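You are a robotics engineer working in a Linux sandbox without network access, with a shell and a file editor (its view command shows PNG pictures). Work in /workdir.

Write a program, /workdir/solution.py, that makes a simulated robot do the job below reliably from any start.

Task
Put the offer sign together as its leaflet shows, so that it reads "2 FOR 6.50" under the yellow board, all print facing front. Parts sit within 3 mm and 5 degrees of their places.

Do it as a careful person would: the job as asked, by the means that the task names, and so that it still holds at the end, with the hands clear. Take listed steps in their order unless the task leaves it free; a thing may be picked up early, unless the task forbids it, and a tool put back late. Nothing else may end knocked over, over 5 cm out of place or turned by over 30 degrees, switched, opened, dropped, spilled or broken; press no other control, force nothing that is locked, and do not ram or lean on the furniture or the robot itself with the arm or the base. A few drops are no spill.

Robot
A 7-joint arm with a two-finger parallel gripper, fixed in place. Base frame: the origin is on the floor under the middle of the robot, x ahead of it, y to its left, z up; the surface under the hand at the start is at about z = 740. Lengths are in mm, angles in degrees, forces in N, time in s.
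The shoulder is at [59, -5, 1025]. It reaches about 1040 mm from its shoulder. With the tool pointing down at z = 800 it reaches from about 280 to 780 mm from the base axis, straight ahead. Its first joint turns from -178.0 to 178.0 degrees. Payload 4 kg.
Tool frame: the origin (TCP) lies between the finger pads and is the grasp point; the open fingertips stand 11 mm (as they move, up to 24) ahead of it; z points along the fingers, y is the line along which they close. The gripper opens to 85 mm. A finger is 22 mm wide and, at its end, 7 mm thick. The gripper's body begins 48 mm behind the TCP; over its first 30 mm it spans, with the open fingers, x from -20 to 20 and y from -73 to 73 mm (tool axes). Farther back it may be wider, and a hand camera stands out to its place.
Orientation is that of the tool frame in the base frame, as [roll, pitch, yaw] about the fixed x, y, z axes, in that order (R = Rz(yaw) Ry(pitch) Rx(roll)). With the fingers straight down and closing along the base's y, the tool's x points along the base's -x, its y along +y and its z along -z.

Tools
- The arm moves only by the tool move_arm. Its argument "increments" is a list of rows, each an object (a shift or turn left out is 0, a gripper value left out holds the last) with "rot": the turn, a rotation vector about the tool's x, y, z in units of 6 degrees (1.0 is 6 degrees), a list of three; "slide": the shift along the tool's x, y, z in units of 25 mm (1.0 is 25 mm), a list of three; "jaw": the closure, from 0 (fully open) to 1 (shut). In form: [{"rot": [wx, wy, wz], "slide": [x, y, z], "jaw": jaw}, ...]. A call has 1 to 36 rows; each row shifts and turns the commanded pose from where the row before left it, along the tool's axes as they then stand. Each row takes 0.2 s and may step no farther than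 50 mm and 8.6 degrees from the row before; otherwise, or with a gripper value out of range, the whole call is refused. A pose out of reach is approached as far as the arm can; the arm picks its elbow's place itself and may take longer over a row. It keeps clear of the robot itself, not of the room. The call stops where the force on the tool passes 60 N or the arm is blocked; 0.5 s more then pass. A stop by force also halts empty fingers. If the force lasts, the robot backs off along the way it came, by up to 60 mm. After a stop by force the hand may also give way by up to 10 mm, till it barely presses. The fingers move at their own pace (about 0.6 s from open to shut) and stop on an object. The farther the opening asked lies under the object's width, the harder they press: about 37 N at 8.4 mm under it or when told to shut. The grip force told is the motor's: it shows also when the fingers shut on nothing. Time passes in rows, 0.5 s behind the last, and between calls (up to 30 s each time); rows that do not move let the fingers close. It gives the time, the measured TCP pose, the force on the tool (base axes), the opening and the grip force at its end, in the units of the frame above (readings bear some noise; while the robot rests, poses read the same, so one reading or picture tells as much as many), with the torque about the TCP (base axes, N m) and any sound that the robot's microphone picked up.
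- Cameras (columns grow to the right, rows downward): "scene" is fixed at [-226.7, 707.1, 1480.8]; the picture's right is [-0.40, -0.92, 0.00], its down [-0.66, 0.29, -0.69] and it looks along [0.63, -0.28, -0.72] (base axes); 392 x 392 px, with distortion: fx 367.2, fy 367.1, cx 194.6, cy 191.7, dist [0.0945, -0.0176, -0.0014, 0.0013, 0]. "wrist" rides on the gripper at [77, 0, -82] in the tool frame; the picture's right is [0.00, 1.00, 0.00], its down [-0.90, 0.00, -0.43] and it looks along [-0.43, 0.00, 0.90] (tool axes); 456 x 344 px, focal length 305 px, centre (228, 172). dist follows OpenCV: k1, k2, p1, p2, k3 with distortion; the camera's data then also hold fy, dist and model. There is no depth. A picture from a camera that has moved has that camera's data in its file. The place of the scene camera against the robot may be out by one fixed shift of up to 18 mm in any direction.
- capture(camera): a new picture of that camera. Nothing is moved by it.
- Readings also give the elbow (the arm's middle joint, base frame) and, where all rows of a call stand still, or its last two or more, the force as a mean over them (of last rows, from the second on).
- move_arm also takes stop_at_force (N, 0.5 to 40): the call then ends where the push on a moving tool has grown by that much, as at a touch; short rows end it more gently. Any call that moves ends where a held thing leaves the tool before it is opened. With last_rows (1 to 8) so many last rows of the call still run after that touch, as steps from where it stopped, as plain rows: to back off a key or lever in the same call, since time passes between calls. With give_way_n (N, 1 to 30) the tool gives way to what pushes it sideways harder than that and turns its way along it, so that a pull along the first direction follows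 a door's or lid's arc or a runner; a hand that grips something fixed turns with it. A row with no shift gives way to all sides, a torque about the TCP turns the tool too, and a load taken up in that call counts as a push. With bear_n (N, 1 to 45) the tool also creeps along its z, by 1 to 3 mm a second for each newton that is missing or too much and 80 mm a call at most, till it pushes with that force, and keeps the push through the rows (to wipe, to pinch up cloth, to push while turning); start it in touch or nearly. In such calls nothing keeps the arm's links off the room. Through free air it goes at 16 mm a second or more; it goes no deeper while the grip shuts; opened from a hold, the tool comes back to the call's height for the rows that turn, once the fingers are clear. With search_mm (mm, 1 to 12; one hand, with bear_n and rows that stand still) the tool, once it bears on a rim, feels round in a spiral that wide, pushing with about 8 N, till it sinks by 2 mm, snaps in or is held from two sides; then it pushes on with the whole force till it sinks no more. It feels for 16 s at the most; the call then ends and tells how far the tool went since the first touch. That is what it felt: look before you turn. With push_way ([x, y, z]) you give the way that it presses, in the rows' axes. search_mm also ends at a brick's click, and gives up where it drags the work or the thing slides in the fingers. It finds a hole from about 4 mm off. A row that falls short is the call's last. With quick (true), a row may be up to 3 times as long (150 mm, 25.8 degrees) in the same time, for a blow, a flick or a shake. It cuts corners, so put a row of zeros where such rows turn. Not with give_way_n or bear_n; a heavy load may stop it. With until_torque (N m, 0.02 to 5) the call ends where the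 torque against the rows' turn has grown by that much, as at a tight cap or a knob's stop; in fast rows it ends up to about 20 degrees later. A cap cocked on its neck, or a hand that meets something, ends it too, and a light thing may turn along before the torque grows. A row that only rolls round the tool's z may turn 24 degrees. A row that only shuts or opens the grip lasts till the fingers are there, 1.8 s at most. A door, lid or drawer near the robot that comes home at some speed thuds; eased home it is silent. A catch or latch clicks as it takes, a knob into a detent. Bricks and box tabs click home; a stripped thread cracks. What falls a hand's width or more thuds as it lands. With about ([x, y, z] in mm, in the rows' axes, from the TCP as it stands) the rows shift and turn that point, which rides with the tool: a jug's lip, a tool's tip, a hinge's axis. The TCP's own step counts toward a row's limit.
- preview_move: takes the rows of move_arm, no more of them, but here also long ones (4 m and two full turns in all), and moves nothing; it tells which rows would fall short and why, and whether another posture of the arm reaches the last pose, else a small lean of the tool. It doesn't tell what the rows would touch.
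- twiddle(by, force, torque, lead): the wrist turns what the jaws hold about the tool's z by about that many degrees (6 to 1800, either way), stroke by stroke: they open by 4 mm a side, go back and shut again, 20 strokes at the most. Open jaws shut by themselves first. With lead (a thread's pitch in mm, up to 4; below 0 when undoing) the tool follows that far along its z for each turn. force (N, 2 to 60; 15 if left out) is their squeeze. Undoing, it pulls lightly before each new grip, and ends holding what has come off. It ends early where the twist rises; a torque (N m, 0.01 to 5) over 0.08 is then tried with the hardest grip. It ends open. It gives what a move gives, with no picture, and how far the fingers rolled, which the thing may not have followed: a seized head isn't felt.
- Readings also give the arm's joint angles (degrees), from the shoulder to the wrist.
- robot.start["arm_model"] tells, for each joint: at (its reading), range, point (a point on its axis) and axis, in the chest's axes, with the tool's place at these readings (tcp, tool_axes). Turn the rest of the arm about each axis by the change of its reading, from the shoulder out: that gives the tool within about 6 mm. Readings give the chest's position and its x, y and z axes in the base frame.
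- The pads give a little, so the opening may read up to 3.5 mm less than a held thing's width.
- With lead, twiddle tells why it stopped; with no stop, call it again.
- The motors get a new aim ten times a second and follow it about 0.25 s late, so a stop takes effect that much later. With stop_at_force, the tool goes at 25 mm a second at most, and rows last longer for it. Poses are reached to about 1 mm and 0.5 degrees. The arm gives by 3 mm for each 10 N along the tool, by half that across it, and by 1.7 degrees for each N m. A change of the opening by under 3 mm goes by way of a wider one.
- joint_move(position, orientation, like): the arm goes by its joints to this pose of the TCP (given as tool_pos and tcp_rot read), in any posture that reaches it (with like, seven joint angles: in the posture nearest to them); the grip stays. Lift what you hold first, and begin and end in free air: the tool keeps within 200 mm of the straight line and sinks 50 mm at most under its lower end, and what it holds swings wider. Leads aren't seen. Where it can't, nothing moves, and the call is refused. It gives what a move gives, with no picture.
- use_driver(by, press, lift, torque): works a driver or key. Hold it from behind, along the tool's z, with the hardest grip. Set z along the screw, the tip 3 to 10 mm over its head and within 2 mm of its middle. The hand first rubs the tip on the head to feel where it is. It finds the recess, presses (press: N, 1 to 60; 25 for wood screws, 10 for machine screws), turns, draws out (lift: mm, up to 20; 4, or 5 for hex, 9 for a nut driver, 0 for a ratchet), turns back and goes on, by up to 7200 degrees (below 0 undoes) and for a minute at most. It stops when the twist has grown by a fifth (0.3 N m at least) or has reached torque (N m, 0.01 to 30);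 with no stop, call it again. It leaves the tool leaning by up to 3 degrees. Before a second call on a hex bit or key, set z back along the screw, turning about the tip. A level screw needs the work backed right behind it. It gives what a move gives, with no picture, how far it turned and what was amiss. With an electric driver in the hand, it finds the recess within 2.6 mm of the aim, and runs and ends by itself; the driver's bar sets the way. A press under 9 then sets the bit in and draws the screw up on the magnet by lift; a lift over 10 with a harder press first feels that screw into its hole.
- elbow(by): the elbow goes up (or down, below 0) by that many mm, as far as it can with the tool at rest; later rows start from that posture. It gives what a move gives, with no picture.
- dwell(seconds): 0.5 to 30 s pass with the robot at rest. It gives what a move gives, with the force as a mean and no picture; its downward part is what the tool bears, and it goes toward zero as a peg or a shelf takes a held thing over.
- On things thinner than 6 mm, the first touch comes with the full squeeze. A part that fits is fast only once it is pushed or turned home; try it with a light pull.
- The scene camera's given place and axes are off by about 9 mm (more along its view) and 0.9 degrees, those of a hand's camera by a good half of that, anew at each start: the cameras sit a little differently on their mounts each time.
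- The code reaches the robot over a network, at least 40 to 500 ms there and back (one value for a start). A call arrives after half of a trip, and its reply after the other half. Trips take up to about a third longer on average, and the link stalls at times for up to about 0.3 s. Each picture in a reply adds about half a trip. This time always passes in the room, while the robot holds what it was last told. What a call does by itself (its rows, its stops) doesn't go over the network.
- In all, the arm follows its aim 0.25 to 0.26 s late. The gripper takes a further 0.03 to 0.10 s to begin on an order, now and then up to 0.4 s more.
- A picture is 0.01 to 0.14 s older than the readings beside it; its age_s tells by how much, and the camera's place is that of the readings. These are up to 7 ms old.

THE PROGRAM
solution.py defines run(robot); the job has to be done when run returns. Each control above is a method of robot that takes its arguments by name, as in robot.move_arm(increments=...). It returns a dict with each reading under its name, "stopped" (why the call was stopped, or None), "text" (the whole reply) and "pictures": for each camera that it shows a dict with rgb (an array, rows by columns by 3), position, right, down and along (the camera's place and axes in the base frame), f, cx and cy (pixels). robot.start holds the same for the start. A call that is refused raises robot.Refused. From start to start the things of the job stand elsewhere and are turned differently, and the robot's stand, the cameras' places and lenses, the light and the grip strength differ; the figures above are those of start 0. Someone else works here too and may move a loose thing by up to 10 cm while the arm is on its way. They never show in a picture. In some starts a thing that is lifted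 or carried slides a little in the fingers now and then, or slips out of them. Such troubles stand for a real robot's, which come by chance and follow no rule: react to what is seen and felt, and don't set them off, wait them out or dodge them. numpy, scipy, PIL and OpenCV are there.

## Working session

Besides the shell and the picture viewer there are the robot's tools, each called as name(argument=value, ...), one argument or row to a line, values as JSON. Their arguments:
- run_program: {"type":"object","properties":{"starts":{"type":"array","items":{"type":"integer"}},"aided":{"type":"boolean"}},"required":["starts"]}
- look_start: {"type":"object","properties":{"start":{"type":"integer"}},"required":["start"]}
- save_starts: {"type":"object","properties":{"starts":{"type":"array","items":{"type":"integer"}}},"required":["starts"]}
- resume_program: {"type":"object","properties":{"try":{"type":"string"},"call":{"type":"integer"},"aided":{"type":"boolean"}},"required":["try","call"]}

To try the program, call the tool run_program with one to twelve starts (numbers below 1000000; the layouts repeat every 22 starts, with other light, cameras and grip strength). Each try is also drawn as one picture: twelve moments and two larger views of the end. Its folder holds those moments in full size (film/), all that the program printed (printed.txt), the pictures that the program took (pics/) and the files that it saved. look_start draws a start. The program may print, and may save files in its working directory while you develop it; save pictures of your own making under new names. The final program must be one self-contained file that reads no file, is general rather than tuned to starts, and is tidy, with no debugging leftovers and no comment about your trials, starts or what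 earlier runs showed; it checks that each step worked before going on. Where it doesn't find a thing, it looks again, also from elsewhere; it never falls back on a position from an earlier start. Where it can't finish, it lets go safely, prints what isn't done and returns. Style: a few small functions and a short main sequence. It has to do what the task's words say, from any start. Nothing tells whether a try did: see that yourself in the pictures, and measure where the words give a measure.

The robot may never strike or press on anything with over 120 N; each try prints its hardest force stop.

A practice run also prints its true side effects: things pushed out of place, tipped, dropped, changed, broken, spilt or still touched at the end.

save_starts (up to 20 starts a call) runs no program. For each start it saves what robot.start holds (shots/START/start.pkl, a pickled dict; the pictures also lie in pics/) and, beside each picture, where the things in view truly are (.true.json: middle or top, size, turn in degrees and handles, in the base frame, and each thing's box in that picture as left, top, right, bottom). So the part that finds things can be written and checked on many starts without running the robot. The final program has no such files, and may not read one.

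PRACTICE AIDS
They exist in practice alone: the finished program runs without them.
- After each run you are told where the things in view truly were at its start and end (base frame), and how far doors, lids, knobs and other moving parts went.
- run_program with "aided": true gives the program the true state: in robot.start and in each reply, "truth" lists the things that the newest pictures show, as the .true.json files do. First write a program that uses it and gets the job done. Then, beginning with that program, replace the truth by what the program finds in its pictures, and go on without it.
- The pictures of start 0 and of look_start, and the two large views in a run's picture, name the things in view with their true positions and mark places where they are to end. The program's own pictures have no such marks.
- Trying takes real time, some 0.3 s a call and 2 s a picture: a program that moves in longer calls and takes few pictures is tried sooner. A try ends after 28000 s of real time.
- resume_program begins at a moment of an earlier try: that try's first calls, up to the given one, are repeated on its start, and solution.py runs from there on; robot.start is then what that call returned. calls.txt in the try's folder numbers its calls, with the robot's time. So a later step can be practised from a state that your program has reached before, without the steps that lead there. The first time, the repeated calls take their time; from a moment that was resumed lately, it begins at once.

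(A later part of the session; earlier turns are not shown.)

```bash
cd /workdir && cat src/1_geometry.py src/2_vision.py
```

```text
"""Put the offer sign together: "2 FOR 6.50", end piece, two posts, yellow board.

Things are found by fitting their known shapes to the hand camera's pictures. Each part is
measured again in the hand, lowered into its joint under a force stop, and checked in place.
Poses are 4 x 4 matrices in the base frame; lengths are in mm, angles in degrees.
"""
from collections import namedtuple
from dataclasses import dataclass, replace
from functools import cached_property, lru_cache, partial
from itertools import combinations, product

import cv2
import numpy as np
from numpy.linalg import inv, norm
from scipy.ndimage import maximum_filter
from scipy.spatial.transform import Rotation

TABLE = 740.0
OPEN = 85.0


class Trouble(Exception):
    """A step went wrong: look at the table again and retry."""


# ---------------------------------------------------------------- geometry

def pose(shift=(0, 0, 0), turn=(0, 0, 0)):
    T = np.eye(4)
    T[:3, :3] = Rotation.from_rotvec(turn, degrees=True).as_matrix()
    T[:3, 3] = shift
    return T


def spin(yaw):
    return pose(turn=(0, 0, yaw))


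def up(height):
    return pose((0, 0, height))


def apply(T, points):
    return np.asarray(points, float) @ T[:3, :3].T + T[:3, 3]


def turn_of(T):
    return Rotation.from_matrix(T[:3, :3]).as_rotvec(degrees=True)


def bearing(v):
    return np.degrees(np.arctan2(v[1], v[0]))


def wrap(angle):
    return (angle + 180) % 360 - 180


def unit(v):
    return v / norm(v)


def ramp(x, zero, one):
    return np.clip((x - zero) / (one - zero), 0, 1)


def nudges(frame, span, steps):
    """A grid of motions: shifts along and turns about the frame's axes, up to span each way."""
    steps = np.int32(np.greater(span, 0) * steps)
    grid = np.array(list(product(*[np.arange(-n, n + 1) * s / max(n, 1) for s, n in zip(span, steps)])))
    moves = np.tile(np.eye(4), (len(grid), 1, 1))
    moves[:, :3, :3] = Rotation.from_rotvec(grid[:, 3:], degrees=True).as_matrix()
    moves[:, :3, 3] = grid[:, :3]
    return frame @ moves @ inv(frame)


# A solid is convex and has eight corners: four below, four above.
FACES = np.array([(0, 1, 2, 3), (4, 5, 6, 7), (0, 1, 5, 4), (1, 2, 6, 5), (2, 3, 7, 6), (3, 0, 4, 7)])


def rect(x0, x1, y0, y1):
    return [(x0, y0), (x1, y0), (x1, y1), (x0, y1)]


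def prism(outline, z0, z1, top=None):
    return np.array([(x, y, z0) for x, y in outline] + [(x, y, z1) for x, y in top or outline], float)


def box(x0, x1, y0, y1, z0, z1):
    return prism(rect(x0, x1, y0, y1), z0, z1)


def both(solid):
    return [solid, solid * (1, -1, 1)]


def planes(solids):
    corners = solids[:, FACES]
    middle = corners.mean(2)
    normal = np.cross(corners[:, :, 2] - corners[:, :, 0], corners[:, :, 3] - corners[:, :, 1])
    outward = np.sign(((middle - solids.mean(1)[:, None]) * normal).sum(-1))
    normal *= (outward / norm(normal, axis=-1))[..., None]
    return normal, (normal * middle).sum(-1)


def heights(points, solids):
    """How far each point lies outside each face of each solid: faces x solids x points."""
    normal, offset = planes(solids)
    return normal.transpose(1, 0, 2) @ points.T - offset.T[..., None]


def distance(points, solids):
    return heights(points, solids).max(0).min(0)


def hidden(points, eye, solids):
    """Whether a solid lies between the eye and each point."""
    h = heights(np.vstack([points, eye]), solids) + 0.05
    a, b = h[..., :-1], h[..., -1:]
    crossing = a / np.where(abs(a - b) < 1e-9, 1e-9, a - b)
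    enter = np.where(a > 0, np.where(b > 0, 2, crossing), 0).max(0)
    leave = np.where((b > 0) & (a <= 0), crossing, 1).min(0)
    return (enter < leave).any(0)


class Shape:
    """A union of solids, with points spaced along its outer edges."""

    def __init__(self, name, colours, solids, step=2.5):
        self.name, self.colours, self.solids, self.step = name, colours.split(), np.array(solids), step
        low, high = self.solids.min((0, 1)), self.solids.max((0, 1))
        self.centre, self.size = (low + high) / 2, high - low
        rows = []
        for corners, normal in zip(self.solids, planes(self.solids)[0]):
            for i, j in combinations(range(6), 2):
                shared = sorted(set(FACES[i]) & set(FACES[j]))
                if shared:
                    a, b = corners[shared]
                    count = max(1, round(norm(b - a) / step))
                    rows += [(a + (b - a) * (k + 0.5) / count, unit(b - a), normal[i], normal[j])
                             for k in range(count)]
        point, along, n1, n2 = np.array(rows).transpose(1, 0, 2)
        outer = np.minimum(distance(point + 0.1 * n1 - 0.05 * n2, self.solids),
                           distance(point + 0.1 * n2 - 0.05 * n1, self.solids)) > 0
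        self.points, self.along = point[outer], along[outer]

    @cached_property
    def cloud(self):
        """Points scattered in and closely around the shape."""
        random = np.random.default_rng(0)
        points = random.choice(self.points, 400)
        points[:100] = (points[:100] + points[100:200]) / 2
        return points + random.normal(0, 2 + self.size.max() / 30, points.shape)


# ---------------------------------------------------------------- the kit
# In a part's own axes x runs along the sign to the right, -y is its front and z is up.

def tongue(x):
    return [prism([(x - 5.2, -5.5), (x, -3.4), (x, 3.4), (x - 5.2, 5.5)], 3, 47)]


def lips(x, z0, z1):
    return both(prism([(x - 5.5, 6.5), (x, 3.9), (x, 11), (x - 5.5, 11)], z0, z1))


def socket(x0, x1, middle, z0, z1):
    return [box(x0, middle - 5.35, -11, 11, z0, z1), box(middle + 5.35, x1, -11, 11, z0, z1),
            *both(box(middle - 5.35, middle + 5.35, 5.35, 11, z0, z1))]


def block(length):
    half = length / 2
    return Shape("block", "red", [box(-half, half - 5.5, -11, 11, 0, 50), *tongue(-half), *lips(half, 0, 50)])


def fingertip(opening):
    return np.sqrt(57 ** 2 - (opening / 2 - 6) ** 2) - 33


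@lru_cache(None)
def hand_shape(opening):
    """Fingers, links, wrist and camera in the tool frame."""
    half, tip = opening / 2, fingertip(opening)
    return Shape("hand", "black", [
        *both(box(-11.5, 11.5, half, half + 8, tip - 38, tip)),
        *both(prism(rect(-20, 20, half + 1, half + 33), tip - 50, tip - 16, rect(-14, 14, half + 4, half + 17))),
        *both(prism(rect(-20, 20, 0, 60 + half * 0.3), -78, tip - 50, rect(-20, 20, half * 0.7, half + 33))),
        box(-45, 45, -45, 45, -340, -78), box(50, 112, -25, 25, -125, -68)], 8)


FIGURE, POINTED, WORD = block(34), block(44), block(58)
BLOCKS = (FIGURE, POINTED, WORD)
SHAPE_OF = {"2": FIGURE, "5": FIGURE, "0": FIGURE, "3": FIGURE, "6.": POINTED, "8.": POINTED, "FOR": WORD}
END = Shape("end piece", "black", socket(-13.9, 13.8, 1.9, 0, 50) + tongue(-13.9) + [box(-5, 9, -7, 7, 0, 18)])
DOVETAILED = (*BLOCKS, END)
TOWER = Shape("tower", "black", socket(-14, 8.5, -2, 0, 50) + lips(14, 0, 50))
PLATE = Shape("foot", "black red", [box(-138.8, 138.8, -36, 36, 0, 12), *both(box(-138.8, 138.8, 12, 36, 12, 17)),
                                    box(131, 138.8, -12, 12, 12, 17), box(-138.8, -131, -12, 12, 12, 17)], 3)
TENON = 9.8
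POST = Shape("post", "white", [prism(rect(-4, 4, -4, 4), 0, 3, rect(-4.9, 4.9, -4.9, 4.9)),
                               box(-4.9, 4.9, -4.9, 4.9, 3, 30), box(-7, 7, -7, 7, 30, 42),
                               box(-7, 0, -7, 7, 42, 105), *both(box(0, 7, 1.85, 7, 42, 100)),
                               *both(prism(rect(0, 7, 1.85, 7), 100, 105, rect(0, 7, 3.9, 7)))], 1.8)
BOARD = Shape("board", "yellow", [box(-117.5, 117.5, -1.5, 1.5, 0, 78)], 3)
RACK = Shape("rack", "wood", [box(-45, 45, -25, 25, 0, 30)], 3)
STAND = Shape("stand", "wood yellow", [box(-80, 80, -30, 30, 0, 22)], 4)
LEAFLET = Shape("leaflet", "white", [prism(rect(-210, 210, -96.5, -90), 0, 265, rect(-210, 210, 90, 96.5))], 7)
DOWN = pose(turn=(180, 0, 0))
SQUARE_TURNS = [pose(turn=turn) for turn in Rotation.create_group("O").as_rotvec(degrees=True)]


@dataclass(eq=False)
class Thing:
    shape: Shape
    T: np.ndarray
    score: float = 0.0
    text: str = None

    @property
    def solids(self):
        return apply(self.T, self.shape.solids)

    @property
    def points(self):
        return apply(self.T, self.shape.points)

    @property
    def centre(self):
        return apply(self.T, self.shape.centre)

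    @property
    def height(self):
        return self.solids[..., 2].min() - TABLE

    @property
    def upright(self):
        return self.T[2, 2] > 0.9

    def moved(self, motion):
        return replace(self, T=motion @ self.T)

    def turned(self, turn):
        """The thing turned about its own centre, in its own axes."""
        return replace(self, T=self.T @ pose(self.shape.centre) @ turn @ pose(-self.shape.centre))


def joined(shape, *parts):
    return Shape(shape.name, " ".join(shape.colours), np.vstack([shape.solids] + [p.solids for p in parts]),
                 shape.step)


def on_table(shape, spot, turn):
    thing = Thing(shape, turn)
    return thing.moved(pose((*(spot[:2] - thing.centre[:2]), -thing.height)))


def hand_at(T, opening=OPEN):
    return Thing(hand_shape(round(min(opening, OPEN))), T)


TOWER_ON_FOOT = Thing(TOWER, pose((-116.9, 0, 12)))
BOARD_IN_STAND = Thing(BOARD, up(6))
POSTS_IN_RACK = [Thing(POST, pose((x, 0, 6), (0, 0, -90))) for x in (-26, 26)]
FOOT, FULL_STAND = joined(PLATE, TOWER_ON_FOOT), joined(STAND, BOARD_IN_STAND)

# ---------------------------------------------------------------- seeing

CAMERA = pose((77, 0, -81.6), (0, -25.5, 0)) @ spin(90)
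SURE, CERTAIN = 0.48, 0.62
Edges = namedtuple("Edges", "points pixels normals lengths")


def blur(image, sigma):
    return cv2.GaussianBlur(np.float32(image), (0, 0), sigma)


def leading(things, count):
    return sorted(things, key=lambda thing: -thing.score)[:count]


def best(things):
    return leading(things, 1)[0]


def flat(shift, turn):
    return shift, shift, 0, 0, 0, turn


def sample(image, pixels):
    return cv2.remap(image, np.float32(pixels), None, cv2.INTER_LINEAR, borderMode=cv2.BORDER_REPLICATE)


class View:
    """A picture of the hand camera. mount is the camera's error on its mount."""

    def __init__(self, picture, opening, mount):
        self.image, self.mount = blur(picture["rgb"], 0.6), mount
        self.focal, self.middle = picture["f"], np.array([picture["cx"], picture["cy"]]) - 0.5
        axes = np.column_stack([picture["right"], picture["down"], picture["along"]])
        self.given = pose(picture["position"], turn_of(axes))
        self.tool = self.given @ inv(CAMERA)
        self.fingers = apply(self.tool, hand_shape(round(opening)).solids[:6])

    @property
    def eye(self):
        return (self.given @ self.mount)[:3, 3]

    def project(self, points):
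        p = apply(inv(self.given @ self.mount), points)
        return self.focal * p[..., :2] / np.maximum(p[..., 2:], 1) + self.middle

    def project_moved(self, moves, points):
        return self.project(points @ moves[:, :3, :3].transpose(0, 2, 1) + moves[:, None, :3, 3])

    def point_at(self, pixel, z):
        ray = (self.given @ self.mount)[:3, :3] @ np.append((pixel - self.middle) / self.focal, 1)
        return self.eye + ray * (z - self.eye[2]) / min(ray[2], -0.01)

    def cover(self, solids):
        """Mask of the pixels that these solids cover, slightly widened."""
        mask = np.zeros(self.image.shape[:2], np.uint8)
        for corners in self.project(solids):
            cv2.fillConvexPoly(mask, cv2.convexHull(np.int32(np.round(corners))), 1)
        return np.float32(cv2.dilate(mask, np.ones((5, 5))))

    @cached_property
    def free(self):
        free = 1 - self.cover(self.fingers)
        free[[0, -1]] = free[:, [0, -1]] = 0
        return free

    @cached_property
    def masks(self):
        """How much each pixel looks like each material, judged against the table's own colour."""
        r, g, b = np.log(self.image + 8).transpose(2, 0, 1)
        beige = (abs(r - g - 0.1) < 0.17) & (abs(b - g + 0.25) < 0.19) & (g > np.percentile(g, 35))
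        red, blue, light = (c - np.median(c[beige] if beige.any() else c) for c in (r - g, b - g, g))
        masks = {
            "red": ramp(red, 0.15, 0.4) * ramp(blue + 0.35 * red, -0.11, 0.14),
            "black": ramp(3 * blue - light, 0.5, 0.9) * ramp(light, -0.05, -0.25) * ramp(abs(red), 0.35, 0.22),
            "wood": ramp(red - blue, 0.06, 0.2) * ramp(red, 0.45, 0.35) * ramp(blue, -0.6, -0.4),
            "yellow": ramp(blue, -0.3, -0.6),
            "white": ramp(blue - red, 0.07, 0.17) * ramp(light, -0.8, -0.5),
            "table": ramp(abs(red) + abs(blue), 0.17, 0.08) * ramp(light, -1.1, -0.7)}
        return {name: np.float32(mask) * self.free for name, mask in masks.items()}

    @cached_property
    def edge_field(self):
        """Edge strength, as a vector at twice the angle of the edge's normal."""
        image = np.log(blur(self.image, 0.8) + 25)
        gy, gx = np.gradient(image, axis=(0, 1))
        xx, yy, xy = (gx * gx).sum(2), (gy * gy).sum(2), (gx * gy).sum(2)
        return blur(np.dstack([xx - yy, 2 * xy]) / (xx + yy + 0.05 ** 2)[..., None], 0.7)

    def edges(self, thing, others=()):
        """The thing's edge points that this picture should show."""
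        shape = thing.shape
        points = apply(thing.T, shape.points)
        pixels = self.project(points)
        along = self.project(apply(thing.T, shape.points + shape.along)) - pixels
        scale = norm(along, axis=1)
        seen = ((pixels > 4) & (pixels < np.array(self.image.shape[1::-1]) - 5)).all(1)
        seen &= scale * norm(points - self.eye, axis=1) > 0.2 * self.focal
        solids = np.concatenate([thing.solids, self.fingers] + [other.solids for other in others])
        seen[seen] = ~hidden(points[seen], self.eye, solids)
        in_shadow = points[:, 2] < TABLE + 1
        lengths = scale * shape.step * np.where(in_shadow, 0.4, 1)
        return Edges(shape.points[seen], pixels[seen],
                     along[seen, ::-1] * (-1, 1) / scale[seen, None], lengths[seen])

    def nearest_steps(self, edges, reach):
        """For each edge point: how far along its normal the picture has a step, and how clear it is."""
        if not len(edges.points):
            return np.zeros(0), np.zeros(0)
        offsets = np.arange(-reach - 1.5, reach + 1.6, 0.5)
        across = edges.pixels[:, None] + offsets[:, None] * edges.normals[:, None]
        along = edges.normals[:, None, ::-1] * (-1, 1)
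        colour = sum(sample(self.image, across + k * along) for k in (-1.5, -0.5, 0.5, 1.5)) / 4
        slope = norm(colour[:, 4:] + colour[:, 3:-1] - colour[:, 1:-3] - colour[:, :-4], axis=2) / 3
        left, mid, right, offsets = slope[:, :-2], slope[:, 1:-1], slope[:, 2:], offsets[3:-3]
        merit = ((mid >= left) & (mid > right)) * mid / (mid + 15) * np.exp(-(offsets / reach) ** 2)
        best = np.arange(len(merit)), merit.argmax(1)
        left, mid, right, found = left[best], mid[best], right[best], merit[best] > 0
        fine = found * 0.25 * (right - left) / np.maximum(2 * mid - left - right, 1e-3)
        return offsets[best[1]] + fine, found * mid ** 2 / (mid ** 2 + 16)

    def support(self, thing, others=()):
        """The share of the thing's expected edges that the picture bears out."""
        edges = self.edges(thing, others)
        offset, clearness = self.nearest_steps(edges, 2)
        return edges.lengths @ (clearness * np.exp(-offset ** 2)) / (edges.lengths.sum() + 15)


def fit(thing, views, frame, sigma, others=(), reaches=(3, 2, 2), mount_sigma=(0,) * 6):
    """Move the thing (and the camera's mount) till its edges lie on those in the pictures."""
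    sigma = np.diag(np.r_[sigma, mount_sigma])
    sigma = sigma[sigma.any(1)]
    mount, x, eye = views[0].mount, np.zeros(len(sigma)), np.eye(len(sigma))

    def posed(x):
        change = x @ sigma
        for view in views:
            view.mount = mount @ pose(change[6:9], change[9:])
        return thing.moved(frame @ pose(change[:3], change[3:6]) @ inv(frame))

    def across(x):
        T = posed(x).T
        return np.concatenate([(view.project(apply(T, e.points)) * e.normals).sum(1)
                               for view, e in zip(views, edges)])

    for reach in reaches:
        edges = [view.edges(posed(x), others) for view in views]
        offset, weight = np.hstack([view.nearest_steps(e, reach) for view, e in zip(views, edges)])
        weight *= np.concatenate([e.lengths for e in edges]) / 3
        slopes = (np.array([across(x + 0.01 * d) for d in eye]) - across(x)) / 0.01
        step = np.zeros(len(x))
        for scale in reach * np.array([0.7, 0.4, 0.25, 0.25]):
            weighted = slopes * weight / (1 + ((step @ slopes - offset) / scale) ** 2)
            step = np.linalg.solve(weighted @ slopes.T + eye, weighted @ offset - x)
        x = x + step
    result = posed(x)
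    result.score = np.mean([view.support(result, others) for view in views])
    return result


def match_edges(view, thing, span, others, frame):
    """Move the thing, within span, to where its edges best meet those of the picture."""
    edges = view.edges(thing, others)
    if len(edges.points) < 10:
        return replace(thing, score=0.0)
    points, (nx, ny) = apply(thing.T, edges.points), edges.normals.T
    swing = np.radians(norm(points - frame[:3, 3], axis=1).mean())
    pixels = np.repeat([1, swing], 3) * span * view.focal / norm(points - view.eye, axis=1).mean()
    moves = nudges(frame, span, np.round(pixels / 2))
    weights = np.c_[nx * nx - ny * ny, 2 * nx * ny] * edges.lengths[:, None] / edges.lengths.sum()
    merit = np.concatenate([np.tensordot(sample(view.edge_field, view.project_moved(some, points)), weights)
                            for some in np.array_split(moves, len(moves) // 400 + 1)])
    return replace(thing.moved(moves[merit.argmax()]), score=merit.max())


def track(view, thing, span, others=(), frame=None):
    """Measure the thing's pose, which lies within span of where it is thought to be."""
    frame = pose(thing.centre) if frame is None else frame
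    return best(fit(start, [view], frame, span, others)
                for start in (thing, match_edges(view, thing, span, others, frame)))


def colour_mask(view, shape, others):
    """+1 where the picture has the shape's colours, -1 where it has not, 0 where something hides it."""
    mask = np.minimum(sum(view.masks[colour] for colour in shape.colours), 1)
    if shape in (*BLOCKS, BOARD):
        outlines, _ = cv2.findContours(np.uint8(mask > 0.5), cv2.RETR_EXTERNAL, cv2.CHAIN_APPROX_NONE)
        filled = cv2.drawContours(np.zeros_like(mask), outlines, -1, 1, cv2.FILLED)
        mask = np.maximum(mask, cv2.erode(filled, np.ones((3, 3))))
    return np.float32((2 * mask - 1) * view.free * np.prod([1 - view.cover(t.solids) for t in others], axis=0))


def coloured(views, thing):
    """Whether most of the thing shows its own colour."""
    inner = (thing.points + thing.centre) / 2
    return sum(sample(colour_mask(view, thing.shape, ()), view.project(inner)[None]).sum() for view in views) > 0


def match_outline(masks, thing, span, steps=2):
    """Move the thing, within span, to where its outline best holds each view's colour mask."""
    cloud, moves, merit = apply(thing.T, thing.shape.cloud), nudges(pose(thing.centre), span, steps), 0
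    for view, mask in masks.items():
        inside = hidden(2 * cloud - view.eye, view.eye, thing.solids)
        weights = np.where(inside, 0.5 / max(inside.sum(), 1), -0.5 / max((~inside).sum(), 1))
        merit += sample(mask, view.project_moved(moves, cloud)) @ weights / len(masks)
    return replace(thing.moved(moves[merit.argmax()]), score=merit.max())


def explain(view, shapes, pixel, others=()):
    """The shape and pose of a standing thing that best explain the picture around this pixel."""
    masks, guesses, size = {view: colour_mask(view, shapes[0], others)}, [], shapes[0].size.max()
    reach, steps, keep = (size * 0.45 - 10, 7, 2) if size > 80 else (8, 2, 12)
    for shape, yaw in product(shapes, range(0, 180, 15)):
        spot = view.point_at(pixel, TABLE + shape.centre[2])
        guess = match_outline(masks, on_table(shape, spot, spin(yaw)), flat(reach, 0), steps)
        guesses.append(match_outline(masks, guess, flat(reach / 4, 6 * (size > 80))))
    span = flat(7, 400 / size)
    guesses = [match_edges(view, match_outline(masks, guess, flat(reach / 10, 2)).turned(spin(yaw)), span, others,
                           pose(guess.centre)) for guess, yaw in product(leading(guesses, keep), (0, 180))]
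    things = [fit(guess, [view], pose(guess.centre), span, others) for guess in leading(guesses, 5)]
    return best(replace(t, score=(t.score + match_outline(masks, t, flat(0, 0)).score) / 2) for t in things)


def settled(thing):
    """The thing resting squarely on the table."""
    axis = abs(thing.T[2, :3]).argmax()
    tilt = np.cross(thing.T[:3, axis], (0, 0, np.sign(thing.T[2, axis])))
    tilt /= np.sinc(np.arcsin(norm(tilt)) / np.pi)
    return on_table(thing.shape, thing.centre, pose(turn=np.degrees(tilt)) @ thing.T)


def explain_fallen(masks, shape, spot, others):
    """The pose, any way up, of a thing near this spot that best explains several pictures."""
    def refined(guess, reaches):
        return fit(guess, views, pose(guess.centre), (5, 5, 5, 8, 8, 8), others, reaches)

    views, reach = list(masks), shape.size.max() / 3.5
    turns = Rotation.random(400, random_state=0).as_rotvec(degrees=True)
    guesses = [match_outline(masks, Thing(shape, pose(spot, turn) @ pose(-shape.centre)), (reach, reach, 16, 0, 0, 0))
               for turn in turns]
    for share, keep in (1, 40), (0.7, 20), (0.5, 10), (0.3, 6), (0.15, 4):
        span = share * np.repeat([reach / 3, 12], 3)
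        guesses = [match_outline(masks, guess, span, 1) for guess in leading(guesses, keep)]
    alike = [turn for turn in SQUARE_TURNS if np.allclose(abs(turn[:3, :3]) @ shape.size, shape.size, atol=14)]
    things = [refined(match_outline(masks, guess.turned(turn), (2, 2, 2, 3, 3, 3), 1), (6, 4, 3, 2))
              for guess, turn in product([*guesses, settled(guesses[0])], alike)]
    for jolts in np.random.default_rng(0).normal(0, np.repeat([2, 250 / shape.size.max()], 3), (3, 12, 6)):
        starts = [*alike, *[pose(jolt[:3], jolt[3:]) for jolt in jolts]]
        things += [refined(best(things).turned(turn), (3, 3, 2)) for turn in starts]
    return best(things)


def patches(masks, shape, near):
    """Places where the views agree on the shape's colour, the likeliest first."""
    grid = np.mgrid[-360:361:5, -360:361:5, 3:132:8].T + (*near[:2], TABLE)
    votes = np.array([[sample(mask, view.project(level)) for level in grid] for view, mask in masks.items()])
    filled = np.maximum(votes.sum(0) / (abs(votes).sum(0) + 1), 0)
    sigma = np.median(shape.size) / 15
    blobs = np.array([blur(level, sigma) - blur(level, 4 * sigma) for level in filled])
    blobs /= 1 + (norm((grid - near)[..., :2], axis=-1) / 200) ** 2
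    peaks = (blobs == maximum_filter(blobs, (21, 13, 13))) & (blobs > 0.08)
    return grid[peaks][np.argsort(-blobs[peaks])]


def detect(view, shapes, others=()):
    """Everything in the picture that might have one of these shapes, apart from the other things."""
    mask = np.maximum(colour_mask(view, shapes[0], others), 0)
    size = np.sqrt(np.prod(np.sort(shapes[0].size)[1:]))
    sigma = size / 3.5 * view.focal / (view.eye[2] - TABLE)
    blobs = blur(mask, sigma) - 0.8 * blur(mask, 2 * sigma)
    peaks = (blobs == maximum_filter(blobs, int(2 * sigma) + 1)) & (blobs > 0.08)
    peaks &= blur(view.masks["table"], 2.5 * sigma) > 0.25
    pixels = sorted(np.argwhere(peaks), key=lambda p: -blobs[tuple(p)])[:10 if size < 60 else 4]
    return [explain(view, shapes, pixel[::-1], others) for pixel in pixels]


def find_leaflet(views, guess):
    """The leaflet is white paper with bare table in front of it and at both sides."""
    x, y = np.mgrid[-260:261:20, -138:0:12].reshape(2, -1)
    paper = (abs(x) < 210) & (y > -96.5)
    points = np.c_[x, y, paper * (y + 96.5) * 1.42]
    for share in (1, 0.2, 0.05):
        moves = nudges(guess, np.array([240, 150, 0, 0, 0, 35]) * share, 7)
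        merit = sum(sample(view.masks["white"] - view.masks["table"],
                           view.project_moved(moves, apply(guess, points))) for view in views)
        guess = moves[(np.clip(merit, -1, 1) @ (paper - paper.mean())).argmax()] @ guess
    return Thing(LEAFLET, guess)


def find(views, shapes, count, others, heading=(0, 0, 0)):
    """Up to count things of these shapes, each taken from the picture that shows it best."""
    found, guesses = [], [(thing.score + 0.3 * sample(view.free, view.project(thing.points)[None]).mean(), thing)
                          for view in views for thing in detect(view, shapes, others)
                          if thing.score > SURE and thing.T[:3, 0] @ heading >= 0]
    for _, thing in sorted(guesses, key=lambda guess: -guess[0]):
        points = np.vstack([thing.points, (thing.points + thing.centre) / 2])
        if all((distance(points, other.solids) < 0).mean() < 0.03 for other in others + found):
            found.append(thing)
    return found[:count]


def fit_mount(views, foot, others):
    """Fit the foot and the camera's mount together, from pictures that show the whole foot."""
    seen = []
    for view in views:
        view.mount, guess, masks = pose(), foot, {view: colour_mask(view, foot.shape, ())}
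        for span in (24, 8):
            guess = match_outline(masks, guess, (span, span, span / 2, 0, 0, span / 8), 3)
        seen.append(track(view, guess, (5, 5, 9, 0, 0, 1.5), others))
    terms = np.vstack([np.c_[np.eye(3)[:, :2], -view.given[:3, :3]] for view in views])
    answer = np.linalg.lstsq(terms, np.concatenate([t.centre - foot.centre for t in seen]), rcond=None)[0]
    for view in views:
        view.mount = pose(answer[2:])
    foot = on_table(foot.shape, foot.centre[:2] + answer[:2], spin(bearing(sum(t.T[:, 0] for t in seen))))
    return fit(foot, views, foot.T, flat(9, 2), others, (6, 5, 4, 3), (9, 9, 9, 0.6, 0.6, 0.6)), views[0].mount
```

```bash
cd /workdir && cat src/3_print.py src/4_arm.py; cat build.sh; cat dev/dbg.py
```

```text
# The left 30 mm of each block's front, in cells of 3 mm.
PRINTS = dict(zip(("2", "5", "0", "3", "6.", "8.", "FOR"), np.array([".+#".index(c) for c in "".join("""
..++##++.. .++++++++. ...++++... ..++###+.. ...+##+... ..++##++.. ..........
.+######+. .+#######. ..+####+.. .+######+. ..+#####.. .+######.. ..........
.+##++###. .+##+++++. .+###+##+. .+##++###. .+###+##+. .###++##+. ..........
.+#+..+##. .+##...... .+##+.+##. .+#+..+##. .+##..+++. .##+..##+. .####.+###
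......+##. .+##++++.. .###..+##. ......+##. .##++++... .+##..##+. +#++++##+#
.....+##+. .+######+. .##+..+##+ ....####+. .######+.. ..######.. +#+..+#+..
....+###+. .+##++###. .##+...##+ ....####+. .#######+. ..######.. +##+++#...
...+##++.. ..++..+##+ .##+...##+ ....++###. .##+..+#+. .+#+++##+. +#++++#..+
..+##+.... .......##+ .+#+..+##. .++...+##+ .##+..+##. .##+..+##. .#....#+++
.+##+..... .+++...##+ .+#+..+#+. .##+..+##+ .+#+..+#+. .##+..+#+. .+....++++
.++++++++. .++++.+++. .++++++++. .+##++###. .+##++##+. .+##+++#+. ..........
.+++++++++ ..+++++++. ..++++++.. ..++###++. ..+####+.. ..++++++.. ..........
.++++++++. ....+++... ...++++... ...+++++.. ...++++... ...++++... ..........
""".split())]).reshape(13, 7, 10).transpose(1, 0, 2)))


def front_of(view, thing, image, xs, zs):
    """The image as it lies on the thing's front face, seen square on."""
    x, z = np.meshgrid(xs, zs)
    return sample(image, view.project(apply(thing.T, np.dstack([x, 0 * x - thing.shape.size[1] / 2, z]))))


def facing(view, thing):
    return -thing.T[:3, 1] @ unit(view.eye - thing.centre)


def read_block(view, block):
    """The block with its front where the print is, and with its text if that shows."""
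    shown = block if facing(view, block) > 0 else block.turned(DOWN)
    if facing(view, shown) < 0.2:
        return block
    left = 2 - block.shape.solids[..., 0].max()
    face = front_of(view, shown, view.image, left + np.arange(0, 30, 0.5), np.arange(43, 4, -0.5))
    ink = cv2.resize(face[..., 1], (10, 13), interpolation=cv2.INTER_AREA)
    if ink.std() < 0.08 * np.median(face[..., 0]):
        return shown.turned(DOWN)
    likeness, text = max((np.corrcoef(ink.ravel(), cells.ravel())[0, 1], text) for text, cells in PRINTS.items()
                         if SHAPE_OF[text] is block.shape)
    return replace(shown, text=text) if likeness > 0.75 else block


def read_board(view, board, flip):
    """The board, flipped if need be so that its front is where the red print is."""
    shown = board if facing(view, board) > 0 else board.turned(flip)
    face = front_of(view, shown, view.image, np.arange(-80, 80), np.arange(28, 52))
    redness = np.log((face[..., 0] + 8) / (face[..., 1] + 8))
    return shown if np.ptp(np.percentile(redness, (25, 85))) > 0.25 else shown.turned(flip)


# ---------------------------------------------------------------- the arm

UPPER_ARM, FOREARM, HAND, REACH = 421.0, 314.0, 310.0, 729.0
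SWEEP = 85.0  # Turned farther, the raised elbow comes near the robot's body.


class Arm:
    """Moves the tool to poses. aim is the pose last commanded."""

    def __init__(self, robot):
        start = robot.start
        self.robot, self.reply = robot, start
        self.shoulder = np.array(start["arm_model"]["point"][1]) @ start["chest axes"] + start["chest position"]
        self.aim = self.tool

    @property
    def tool(self):
        turn = Rotation.from_euler("xyz", self.reply["tcp_rot"], degrees=True)
        return pose(self.reply["tool_pos"], turn.as_rotvec(degrees=True))

    @property
    def opening(self):
        return float(np.clip(self.reply["gripper_width"], 0, OPEN))

    @property
    def cramped(self):
        """Whether the arm's own posture cut the last move short."""
        return "out of reach" in self.reply["text"] or "robot's body" in self.reply["text"]

    def wrist(self, T):
        return apply(T, (0, 0, -HAND)) - self.shoulder

    def posture(self, T):
        """With the elbow up: how far it stands out, and the forearm's direction."""
        wrist = self.wrist(T)
        span = min(norm(wrist), REACH)
        along = (UPPER_ARM ** 2 - FOREARM ** 2 + span ** 2) / (2 * span)
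        upward = unit((0, 0, wrist @ wrist) - wrist * wrist[2])
        elbow = unit(wrist) * along + upward * np.sqrt(max(UPPER_ARM ** 2 - along ** 2, 0))
        return elbow[:2] @ unit(wrist[:2]), unit(wrist - elbow)

    def last_joint(self, T):
        return bearing(self.posture(T)[1] @ T[:3, :3])

    def reaches(self, T):
        """Whether the pose is within the joints' ranges, with the wrist bent downward."""
        wrist, (elbow, forearm) = self.wrist(T), self.posture(T)
        downward = np.cross(unit(np.cross((0, 0, 1), wrist)), forearm)
        return (norm(wrist) <= REACH and norm(wrist[:2]) > 240 and elbow > 40 and abs(self.last_joint(T)) < 167
                and -0.35 < T[:3, 2] @ forearm < 0.9 and T[:3, 2] @ downward > 0.25)

    def raised(self, T, z):
        """The pose lifted to that height, and drawn in as far as the arm's reach demands."""
        T = up(max(z - T[2, 3], 0)) @ T
        wrist = self.wrist(T)
        excess = norm(wrist[:2]) - np.sqrt(max(REACH ** 2 - wrist[2] ** 2, 0))
        return pose(-max(excess, 0) * unit(wrist * (1, 1, 0))) @ T

    def between(self, start, goal, step):
        """Poses from start to goal, rolling the way that the last joint allows."""
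        def numbers(T, joint):
            roll, around = bearing((T[0, 0] - T[1, 1], T[1, 0] + T[0, 1])), bearing(self.wrist(T)) + joint
            return np.r_[T[:3, 3], turn_of(T @ DOWN @ spin(-roll)), around + wrap(roll - around)]

        now = self.reply["joint angles"][6] if np.allclose(start, self.aim) else 0
        first, last = now + wrap(self.last_joint(start) - now), self.last_joint(goal)
        if abs(wrap(last - first)) < 25:
            last = first + wrap(last - first)
        a, b = numbers(start, first), numbers(goal, last)
        count = int(max(norm((b - a)[:3]) / step, norm((b - a)[3:]) / 7)) + 2
        return [pose(n[:3], n[3:6]) @ spin(n[6]) @ DOWN for n in np.linspace(a, b, count)]

    def move(self, *goals, step=25, **options):
        """Go through the goals. Returns whether the arm got there without a stop."""
        poses = [self.aim]
        for goal in goals:
            if not np.allclose(goal, poses[-1]):
                poses += self.between(poses[-1], goal, step)[1:] + [goal]
        poses += poses[-1:] * 2
        rows = [{"slide": list(D[:3, 3] / 25), "rot": list(turn_of(D) / 6)}
                for D in inv(poses[:-1]) @ poses[1:]]
        for first in range(0, len(rows), 36):
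            self.reply = self.robot.move_arm(increments=rows[first:first + 36], **options)
            if self.reply["stopped"] or self.cramped:
                self.aim = self.tool
                return False
        error = inv(poses[-1]) @ self.tool
        trust = 0 if norm(self.reply["ft_force"]) > 3 else 0.4 if norm(error[:3, 3]) < 1.2 else 0.9
        self.aim = poses[-1] @ pose(trust * error[:3, 3], trust * turn_of(error))
        return True

    def go(self, *goals, **options):
        if not self.move(*goals, **options):
            raise Trouble(f"the arm stopped on its way ({self.reply['stopped'] or 'out of reach'})")

    def untangle(self, goal):
        """Go by the joints, high above the table, to the elbow-up posture of this pose."""
        self.move(self.raised(self.aim, TABLE + 350), stop_at_force=15)
        if self.tool[2, 3] < TABLE + 250:
            raise Trouble("the arm cannot get clear of the table")
        angles = Rotation.from_matrix(goal[:3, :3]).as_euler("xyz", degrees=True)
        self.reply = self.robot.joint_move(position=list(goal[:3, 3]), orientation=list(angles),
                                           like=[bearing(self.wrist(goal)), 25, 0, 70, 0, 70, self.last_joint(goal)])
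        self.aim = self.tool

    def raise_elbow(self):
        if abs(self.reply["joint angles"][2]) > 28:
            self.reply = self.robot.elbow(by=200)
            self.aim = self.tool

    def grip(self, opening):
        self.reply = self.robot.move_arm(increments=[{"jaw": 1 - min(opening, OPEN) / OPEN}, {}, {}])

#!/bin/bash
cd /workdir; cat src/[0-9]_*.py > solution.py
[ "$1" = final ] || { cat dev/dbg.py >> solution.py; echo "$1" >> solution.py; }
python3 -c "import solution" && wc -l solution.py


# ================================================================ development only
import pickle as _pk, time as _tm
np.set_printoptions(precision=2, suppress=True, linewidth=200)
_LOG = open('log.txt', 'w') if __name__ != 'solution' else None
def _p(*a): print(*a, file=_LOG, flush=True)
_S = dict(n=0, bench=None, log=[])
def _nm(t): return (t.text or t.shape.name + ('%d' % (t.shape.size[0] - 5) if t.shape.name == 'block' else ''))
def _d(T): return '%s %s' % (T[:3, 3].round(1), turn_of(T).round(1))
def _pack(t): return (t.shape.name, t.shape.colours, t.shape.solids, t.shape.step, t.T.copy(), t.score, t.text)
def _wrap(owner, name, after=None, before=None):
    f = owner[name] if isinstance(owner, dict) else getattr(owner, name)
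    def g(*a, **k):
        if before: before(*a, **k)
        r = f(*a, **k)
        if after: after(r, *a, **k)
        return r
    if isinstance(owner, dict): owner[name] = g
    else: setattr(owner, name, g)
def _snap(self):
    r = self.robot.capture(camera="wrist"); _S['n'] += 1
    d = {**self.arm.reply, **r, 'mount': self.mount, 'things': [_pack(t) for t in self.things], 'held': [_pack(t.moved(self.arm.tool)) for t in self.held], 'ahead': self.ahead}
    _pk.dump(d, open('v%03d.pkl' % _S['n'], 'wb'))
    v = View(r["pictures"]["wrist"], self.arm.opening, self.mount); v.n = _S['n']
    _p('  [pic %d call %d t=%.0f]' % (_S['n'], _S.get('calls', 0), self.arm.reply['clock']), 'q', np.array(self.arm.reply['joint angles']).round())
    return v
Bench.snap = _snap
def _moved(r, self, *goals, **k):
    e = inv(goals[-1]) @ self.tool
    if not r or k.get('stop_at_force') or norm(e[:3, 3]) > 4:
        _p('  move', r, k, 'err', _d(e), 'F', self.reply['ft_force'], 'Tq', self.reply['ft_torque'], 'w', self.reply['gripper_width'], (self.reply['stopped'] or '').replace('the force on the tool changed by as much as was asked','touch').split('; the comm')[0], 'call', _S.get('calls'))
    if not r and self.cramped: _p('  CRAMPED', np.round(self.reply['joint angles']), [l for l in self.reply['text'].split('\n') if 'reach' in l])
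_wrap(Arm, 'move', _moved)
_wrap(Bench, 'survey', lambda r, s, *a, **k: _p('SURVEY', '; '.join('%s %s %.0f %.2f' % (_nm(t), t.centre.round()[:2], bearing(t.T[:, 0]), t.score) for t in s.things)))
_wrap(globals(), 'fit_mount', lambda r, v, *a, **k: _p('MOUNT', _d(r[1]), 'score %.2f' % r[0].score, 'foot', _d(r[0].T)))
def _fitlog(tag):
    def f(r, view, thing, *a, **k):
        if _S.get('quiet'): return
        v = view[0] if isinstance(view, list) else view
        _S['log'].append((v.n, tag, _pack(r)))
        _p('   ', tag, _nm(r), '%.2f' % r.score, _d(inv(thing.T) @ r.T) if isinstance(thing, Thing) and tag in ('track', 'mate') else _d(r.T))
    return f
for _n in ('track', 'explain', 'read_block', 'read_board'): _wrap(globals(), _n, _fitlog(_n))
for _n in ('find', 'fit_mount'): _wrap(globals(), _n, lambda *a, **k: _S.update(quiet=False), lambda *a, **k: _S.update(quiet=True))
_wrap(globals(), 'bring', lambda r, b, s: (_p('DONE', s.name), _S.update(done=_S['calls'])), lambda b, s: (_S.update(step=s), _p('STEP', s.name, 'call', _S['calls'])))
_wrap(Bench, 'calibrate', lambda r, b: _p('MOUNT2', _d(b.mount)))
_wrap(globals(), 'plan', lambda r, b, s, t, f: _p('  PLAN', _nm(t), _d(t.T), 'w%.0f c%.1f ->' % (grasps(t.shape)[r[0]].width, f[r[0]]), r[1].func.__qualname__, _d(r[1].args[2]) if len(r[1].args) > 2 else 'joint %.0f' % bearing(r[1].args[1].place[:, 0])))
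def _picked(r, b, t, g, w):
    _p('  PICKED', _nm(t), 'grasp', _d(g.T), 'skew', _d(inv(t.T @ g.T) @ w.T), 'w', b.arm.opening, b.arm.reply['grasp_force'])
    if _S['step'].name in _DROPS: _DROPS.remove(_S['step'].name); _S['drop'] = True
_wrap(globals(), 'pick', _picked)
_wrap(globals(), 'sight_joint', lambda r, b, s: _p('    shift', (inv(b.the(b.sign).T @ s.place) @ r[1])[:3, 3], 'slack %.1f' % b.slack))
_wrap(globals(), 'release', before=lambda b: _p('  SEAT', _d(inv(b.the(b.sign).T @ _S['step'].place) @ b.arm.tool @ b.held[0].T)) if b.all(b.sign) and _S['step'].mates else 0)
_wrap(globals(), 'locate_in_joint', lambda r, b, s: _p('  CHECK', s.name, '%.2f %s' % (r.score, _d(pose(-s.shape.centre) @ inv(b.the(b.sign).T @ s.place) @ r.T @ pose(s.shape.centre))) if r else 'absent'))
_wrap(globals(), 'patches', lambda r, m, s, n: _p('  PATCHES near', n.round(), r[:5].round().tolist()))
def _fallen(r, m, s, spot, o):
    _p('  FALLEN', _nm(r), '%.2f' % r.score, 'pics', [v.n for v in m], r.centre, 'up', r.T[2, :3])
    _S['log'] += [(v.n, 'fallen', _pack(r)) for v in m]
    _pk.dump(([v.n for v in m], _pack(r), spot, [_pack(t) for t in o]), open('fallen%03d.pkl' % _S['n'], 'wb'))
_wrap(globals(), 'explain_fallen', _fallen)
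_DROPS = []
_ti = Trouble.__init__
def _tinit(s, *a): _ti(s, *a); _p('TROUBLE', *a, 'call', _S['calls'])
Trouble.__init__ = _tinit
_KEYS = ('stopped text clock tool_pos tcp_rot ft_force ft_torque gripper_width grasp_force elbow pictures truth').split() + ['joint angles', 'mean force', 'chest position', 'chest axes']
class _Robot:
    def __init__(s, r): s._r = r
    def __getattr__(s, n):
        a = getattr(s._r, n)
        if n in ('start', 'Refused'): return a
        def f(**k):
            _S['calls'] = _S.get('calls', 0) + 1
            if _S['calls'] - _S.get('done', 0) > 330: raise RuntimeError('too many calls')
            if _S.get('drop') and n == 'move_arm' and len(k['increments']) > 6:
                rows = k['increments']; rng = np.random.default_rng(int(abs(rows[3]['slide'][0] + rows[-4]['slide'][2]) * 1e9))
                m = rng.integers(1, len(rows) - 2); rows[m]['jaw'] = max(0, 1 - (_S['w'] + 6) / 85); _S['drop'] = False
                a(increments=rows[:m + 3]); r = a(increments=[{}, {'jaw': 1}, {}]); _S['calls'] += 1
                r['stopped'] = 'INJECTED the held thing left the tool'
            else: r = a(**k)
            _S['w'] = r.get('gripper_width', _S.get('w'))
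            if n in ('elbow', 'joint_move'): _p('  ' + n, np.array(r['joint angles']).round(), r['stopped'] or '')
            extra = {x: r[x] for x in r if x not in _KEYS and not x.startswith(('joints allow', 'stops so', 'taken', 'stopped in', 'out of reach'))}
            if extra: _p('  EXTRA', n, _S['calls'], extra)
            return r
        return f
_run = run
def run(robot):
    t = _tm.process_time()
    try: _run(_Robot(robot))
    except Exception as e:
        import traceback; _p(traceback.format_exc()); print('EXC', repr(e))
    finally:
        _pk.dump(_S['log'], open('fits.pkl', 'wb'))
        import resource; _p('END cpu %.0f pics %d calls %d rss %d' % (_tm.process_time() - t, _S['n'], _S['calls'], resource.getrusage(0).ru_maxrss / 1e3))
_SETS = None
_run2 = run
def run(robot):
    if _SETS:
        k = int(abs(robot.start['pictures']['scene']['position'][0]) * 10) % len(_SETS); _DROPS.extend(_SETS[k]); _p('DROPS', _DROPS)
    _run2(robot)
```

```bash
cd /workdir && ls; ls -d tries/* 2>/dev/null | tail -12; cat dev/lib.py; cat dev/c4.py; cat dev/brief.sh
```

```text
bak
build.sh
dev
pics
runs
shots
solution.py
src
start0
import glob,pickle,json,time,sys,os
os.environ['OPENBLAS_NUM_THREADS']='1'
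for f in sorted(glob.glob('/workdir/src/[0-9]_*.py')): exec(compile(open(f).read(),f,'exec'))
np.set_printoptions(precision=2,suppress=True,linewidth=200)
def load(f,mount=None):
    r=pickle.load(open(f,'rb')); v=View(r['pictures']['wrist'],r['gripper_width'],r.get('mount',np.eye(4)) if mount is None else mount); v.r=r; return v
def draw(v,things,sc=2,text=True,fingers=False):
    im=cv2.resize((255*(v.r['pictures']['wrist']['rgb']/255.)**.75).astype('uint8'),None,fx=sc,fy=sc,interpolation=cv2.INTER_CUBIC)
    for t in things:
        e=v.edges(t); d,w=v.nearest_steps(e,2)
        for p,ww,dd in zip(e.pixels,w,d):
            cv2.circle(im,tuple(np.round(((p+.5)*sc-.5)*16).astype(int).tolist()),8 if sc<3 else 14,(0,255,0) if ww>.4 and abs(dd)<.7 else (0,0,255),-1,cv2.LINE_AA,4)
        if text: cv2.putText(im,'%s %.2f'%((t.text or t.shape.name[-5:]),t.score),tuple((np.clip(v.project(t.centre),8,[420,340])*sc+[8,0]).astype(int).tolist()),0,.42,(255,255,255))
    if fingers:
        cs,_=cv2.findContours(cv2.resize(np.uint8(v.cover(v.fingers)),None,fx=sc,fy=sc),cv2.RETR_LIST,cv2.CHAIN_APPROX_NONE); cv2.drawContours(im,cs,-1,(255,0,255))
    return im
def sheet(L,cols,name='/workdir/pics/a.png'):
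    L=list(L)
    while len(L)%cols: L.append(L[0]*0)
    cv2.imwrite(name,np.vstack([np.hstack(L[i:i+cols]) for i in range(0,len(L),cols)])[...,::-1])
_ALL=[FIGURE,POINTED,WORD,END,TOWER,POST,BOARD,RACK,STAND,LEAFLET,FOOT,FULL_STAND]
def unpack(p):
    s=[s for s in _ALL if s.solids.shape==p[2].shape and abs(s.solids-p[2]).max()<4]
    return Thing(s[0] if s else Shape(p[0],' '.join(p[1]),p[2],p[3]),p[4],p[5],p[6])
def things(v,k='things'): return [unpack(p) for p in v.r[k]]
def crop(im,c,sc,w,h):
    M=np.float32([[1,0,w/2-c[0]*sc],[0,1,h/2-c[1]*sc]]).round(); return cv2.warpAffine(im,M,(w,h))
def d6(T): return '%s %s'%(T[:3,3].round(2),turn_of(T).round(2))

if os.path.exists('/workdir/pics/a.png'): os.remove('/workdir/pics/a.png')
exec(open('/workdir/dev/lib.py').read())
for f in sorted(glob.glob('/workdir/runs/0[12]*/fallen*.pkl')):
    R=os.path.dirname(f)
    try: ns,p,spot,o=pickle.load(open(f,'rb'))
    except Exception as e: continue
    t=unpack(p)
    if t.score<.45 or t.shape is POST: continue
    views=[load(f'{R}/v{n:03d}.pkl') for n in ns]; inner=(t.points+t.centre)/2
    print(R[-12:],ns[-1],t.shape.name,'%.2f'%t.score,t.T[2,:3].round(1),np.array([sample(colour_mask(v,t.shape,()),v.project(inner)[None]).mean() for v in views]))
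#!/bin/bash
# brief.sh START [n]
f=$(ls -d /workdir/runs/*start$1 | tail -1)/log.txt
echo "== $f"; grep -E 'TROUBLE|DONE|CHECK|PLAN|PATCH|FALLEN|EXTRA|END|MOUNT2|Error' $f | sed -E 's/ +/ /g; s/\.0([],])/\1/g; s/the arm stopped on its way/stop/; s/; the commanded pose is now the measured one//' | cut -c1-150 | head -${2:-60}
```

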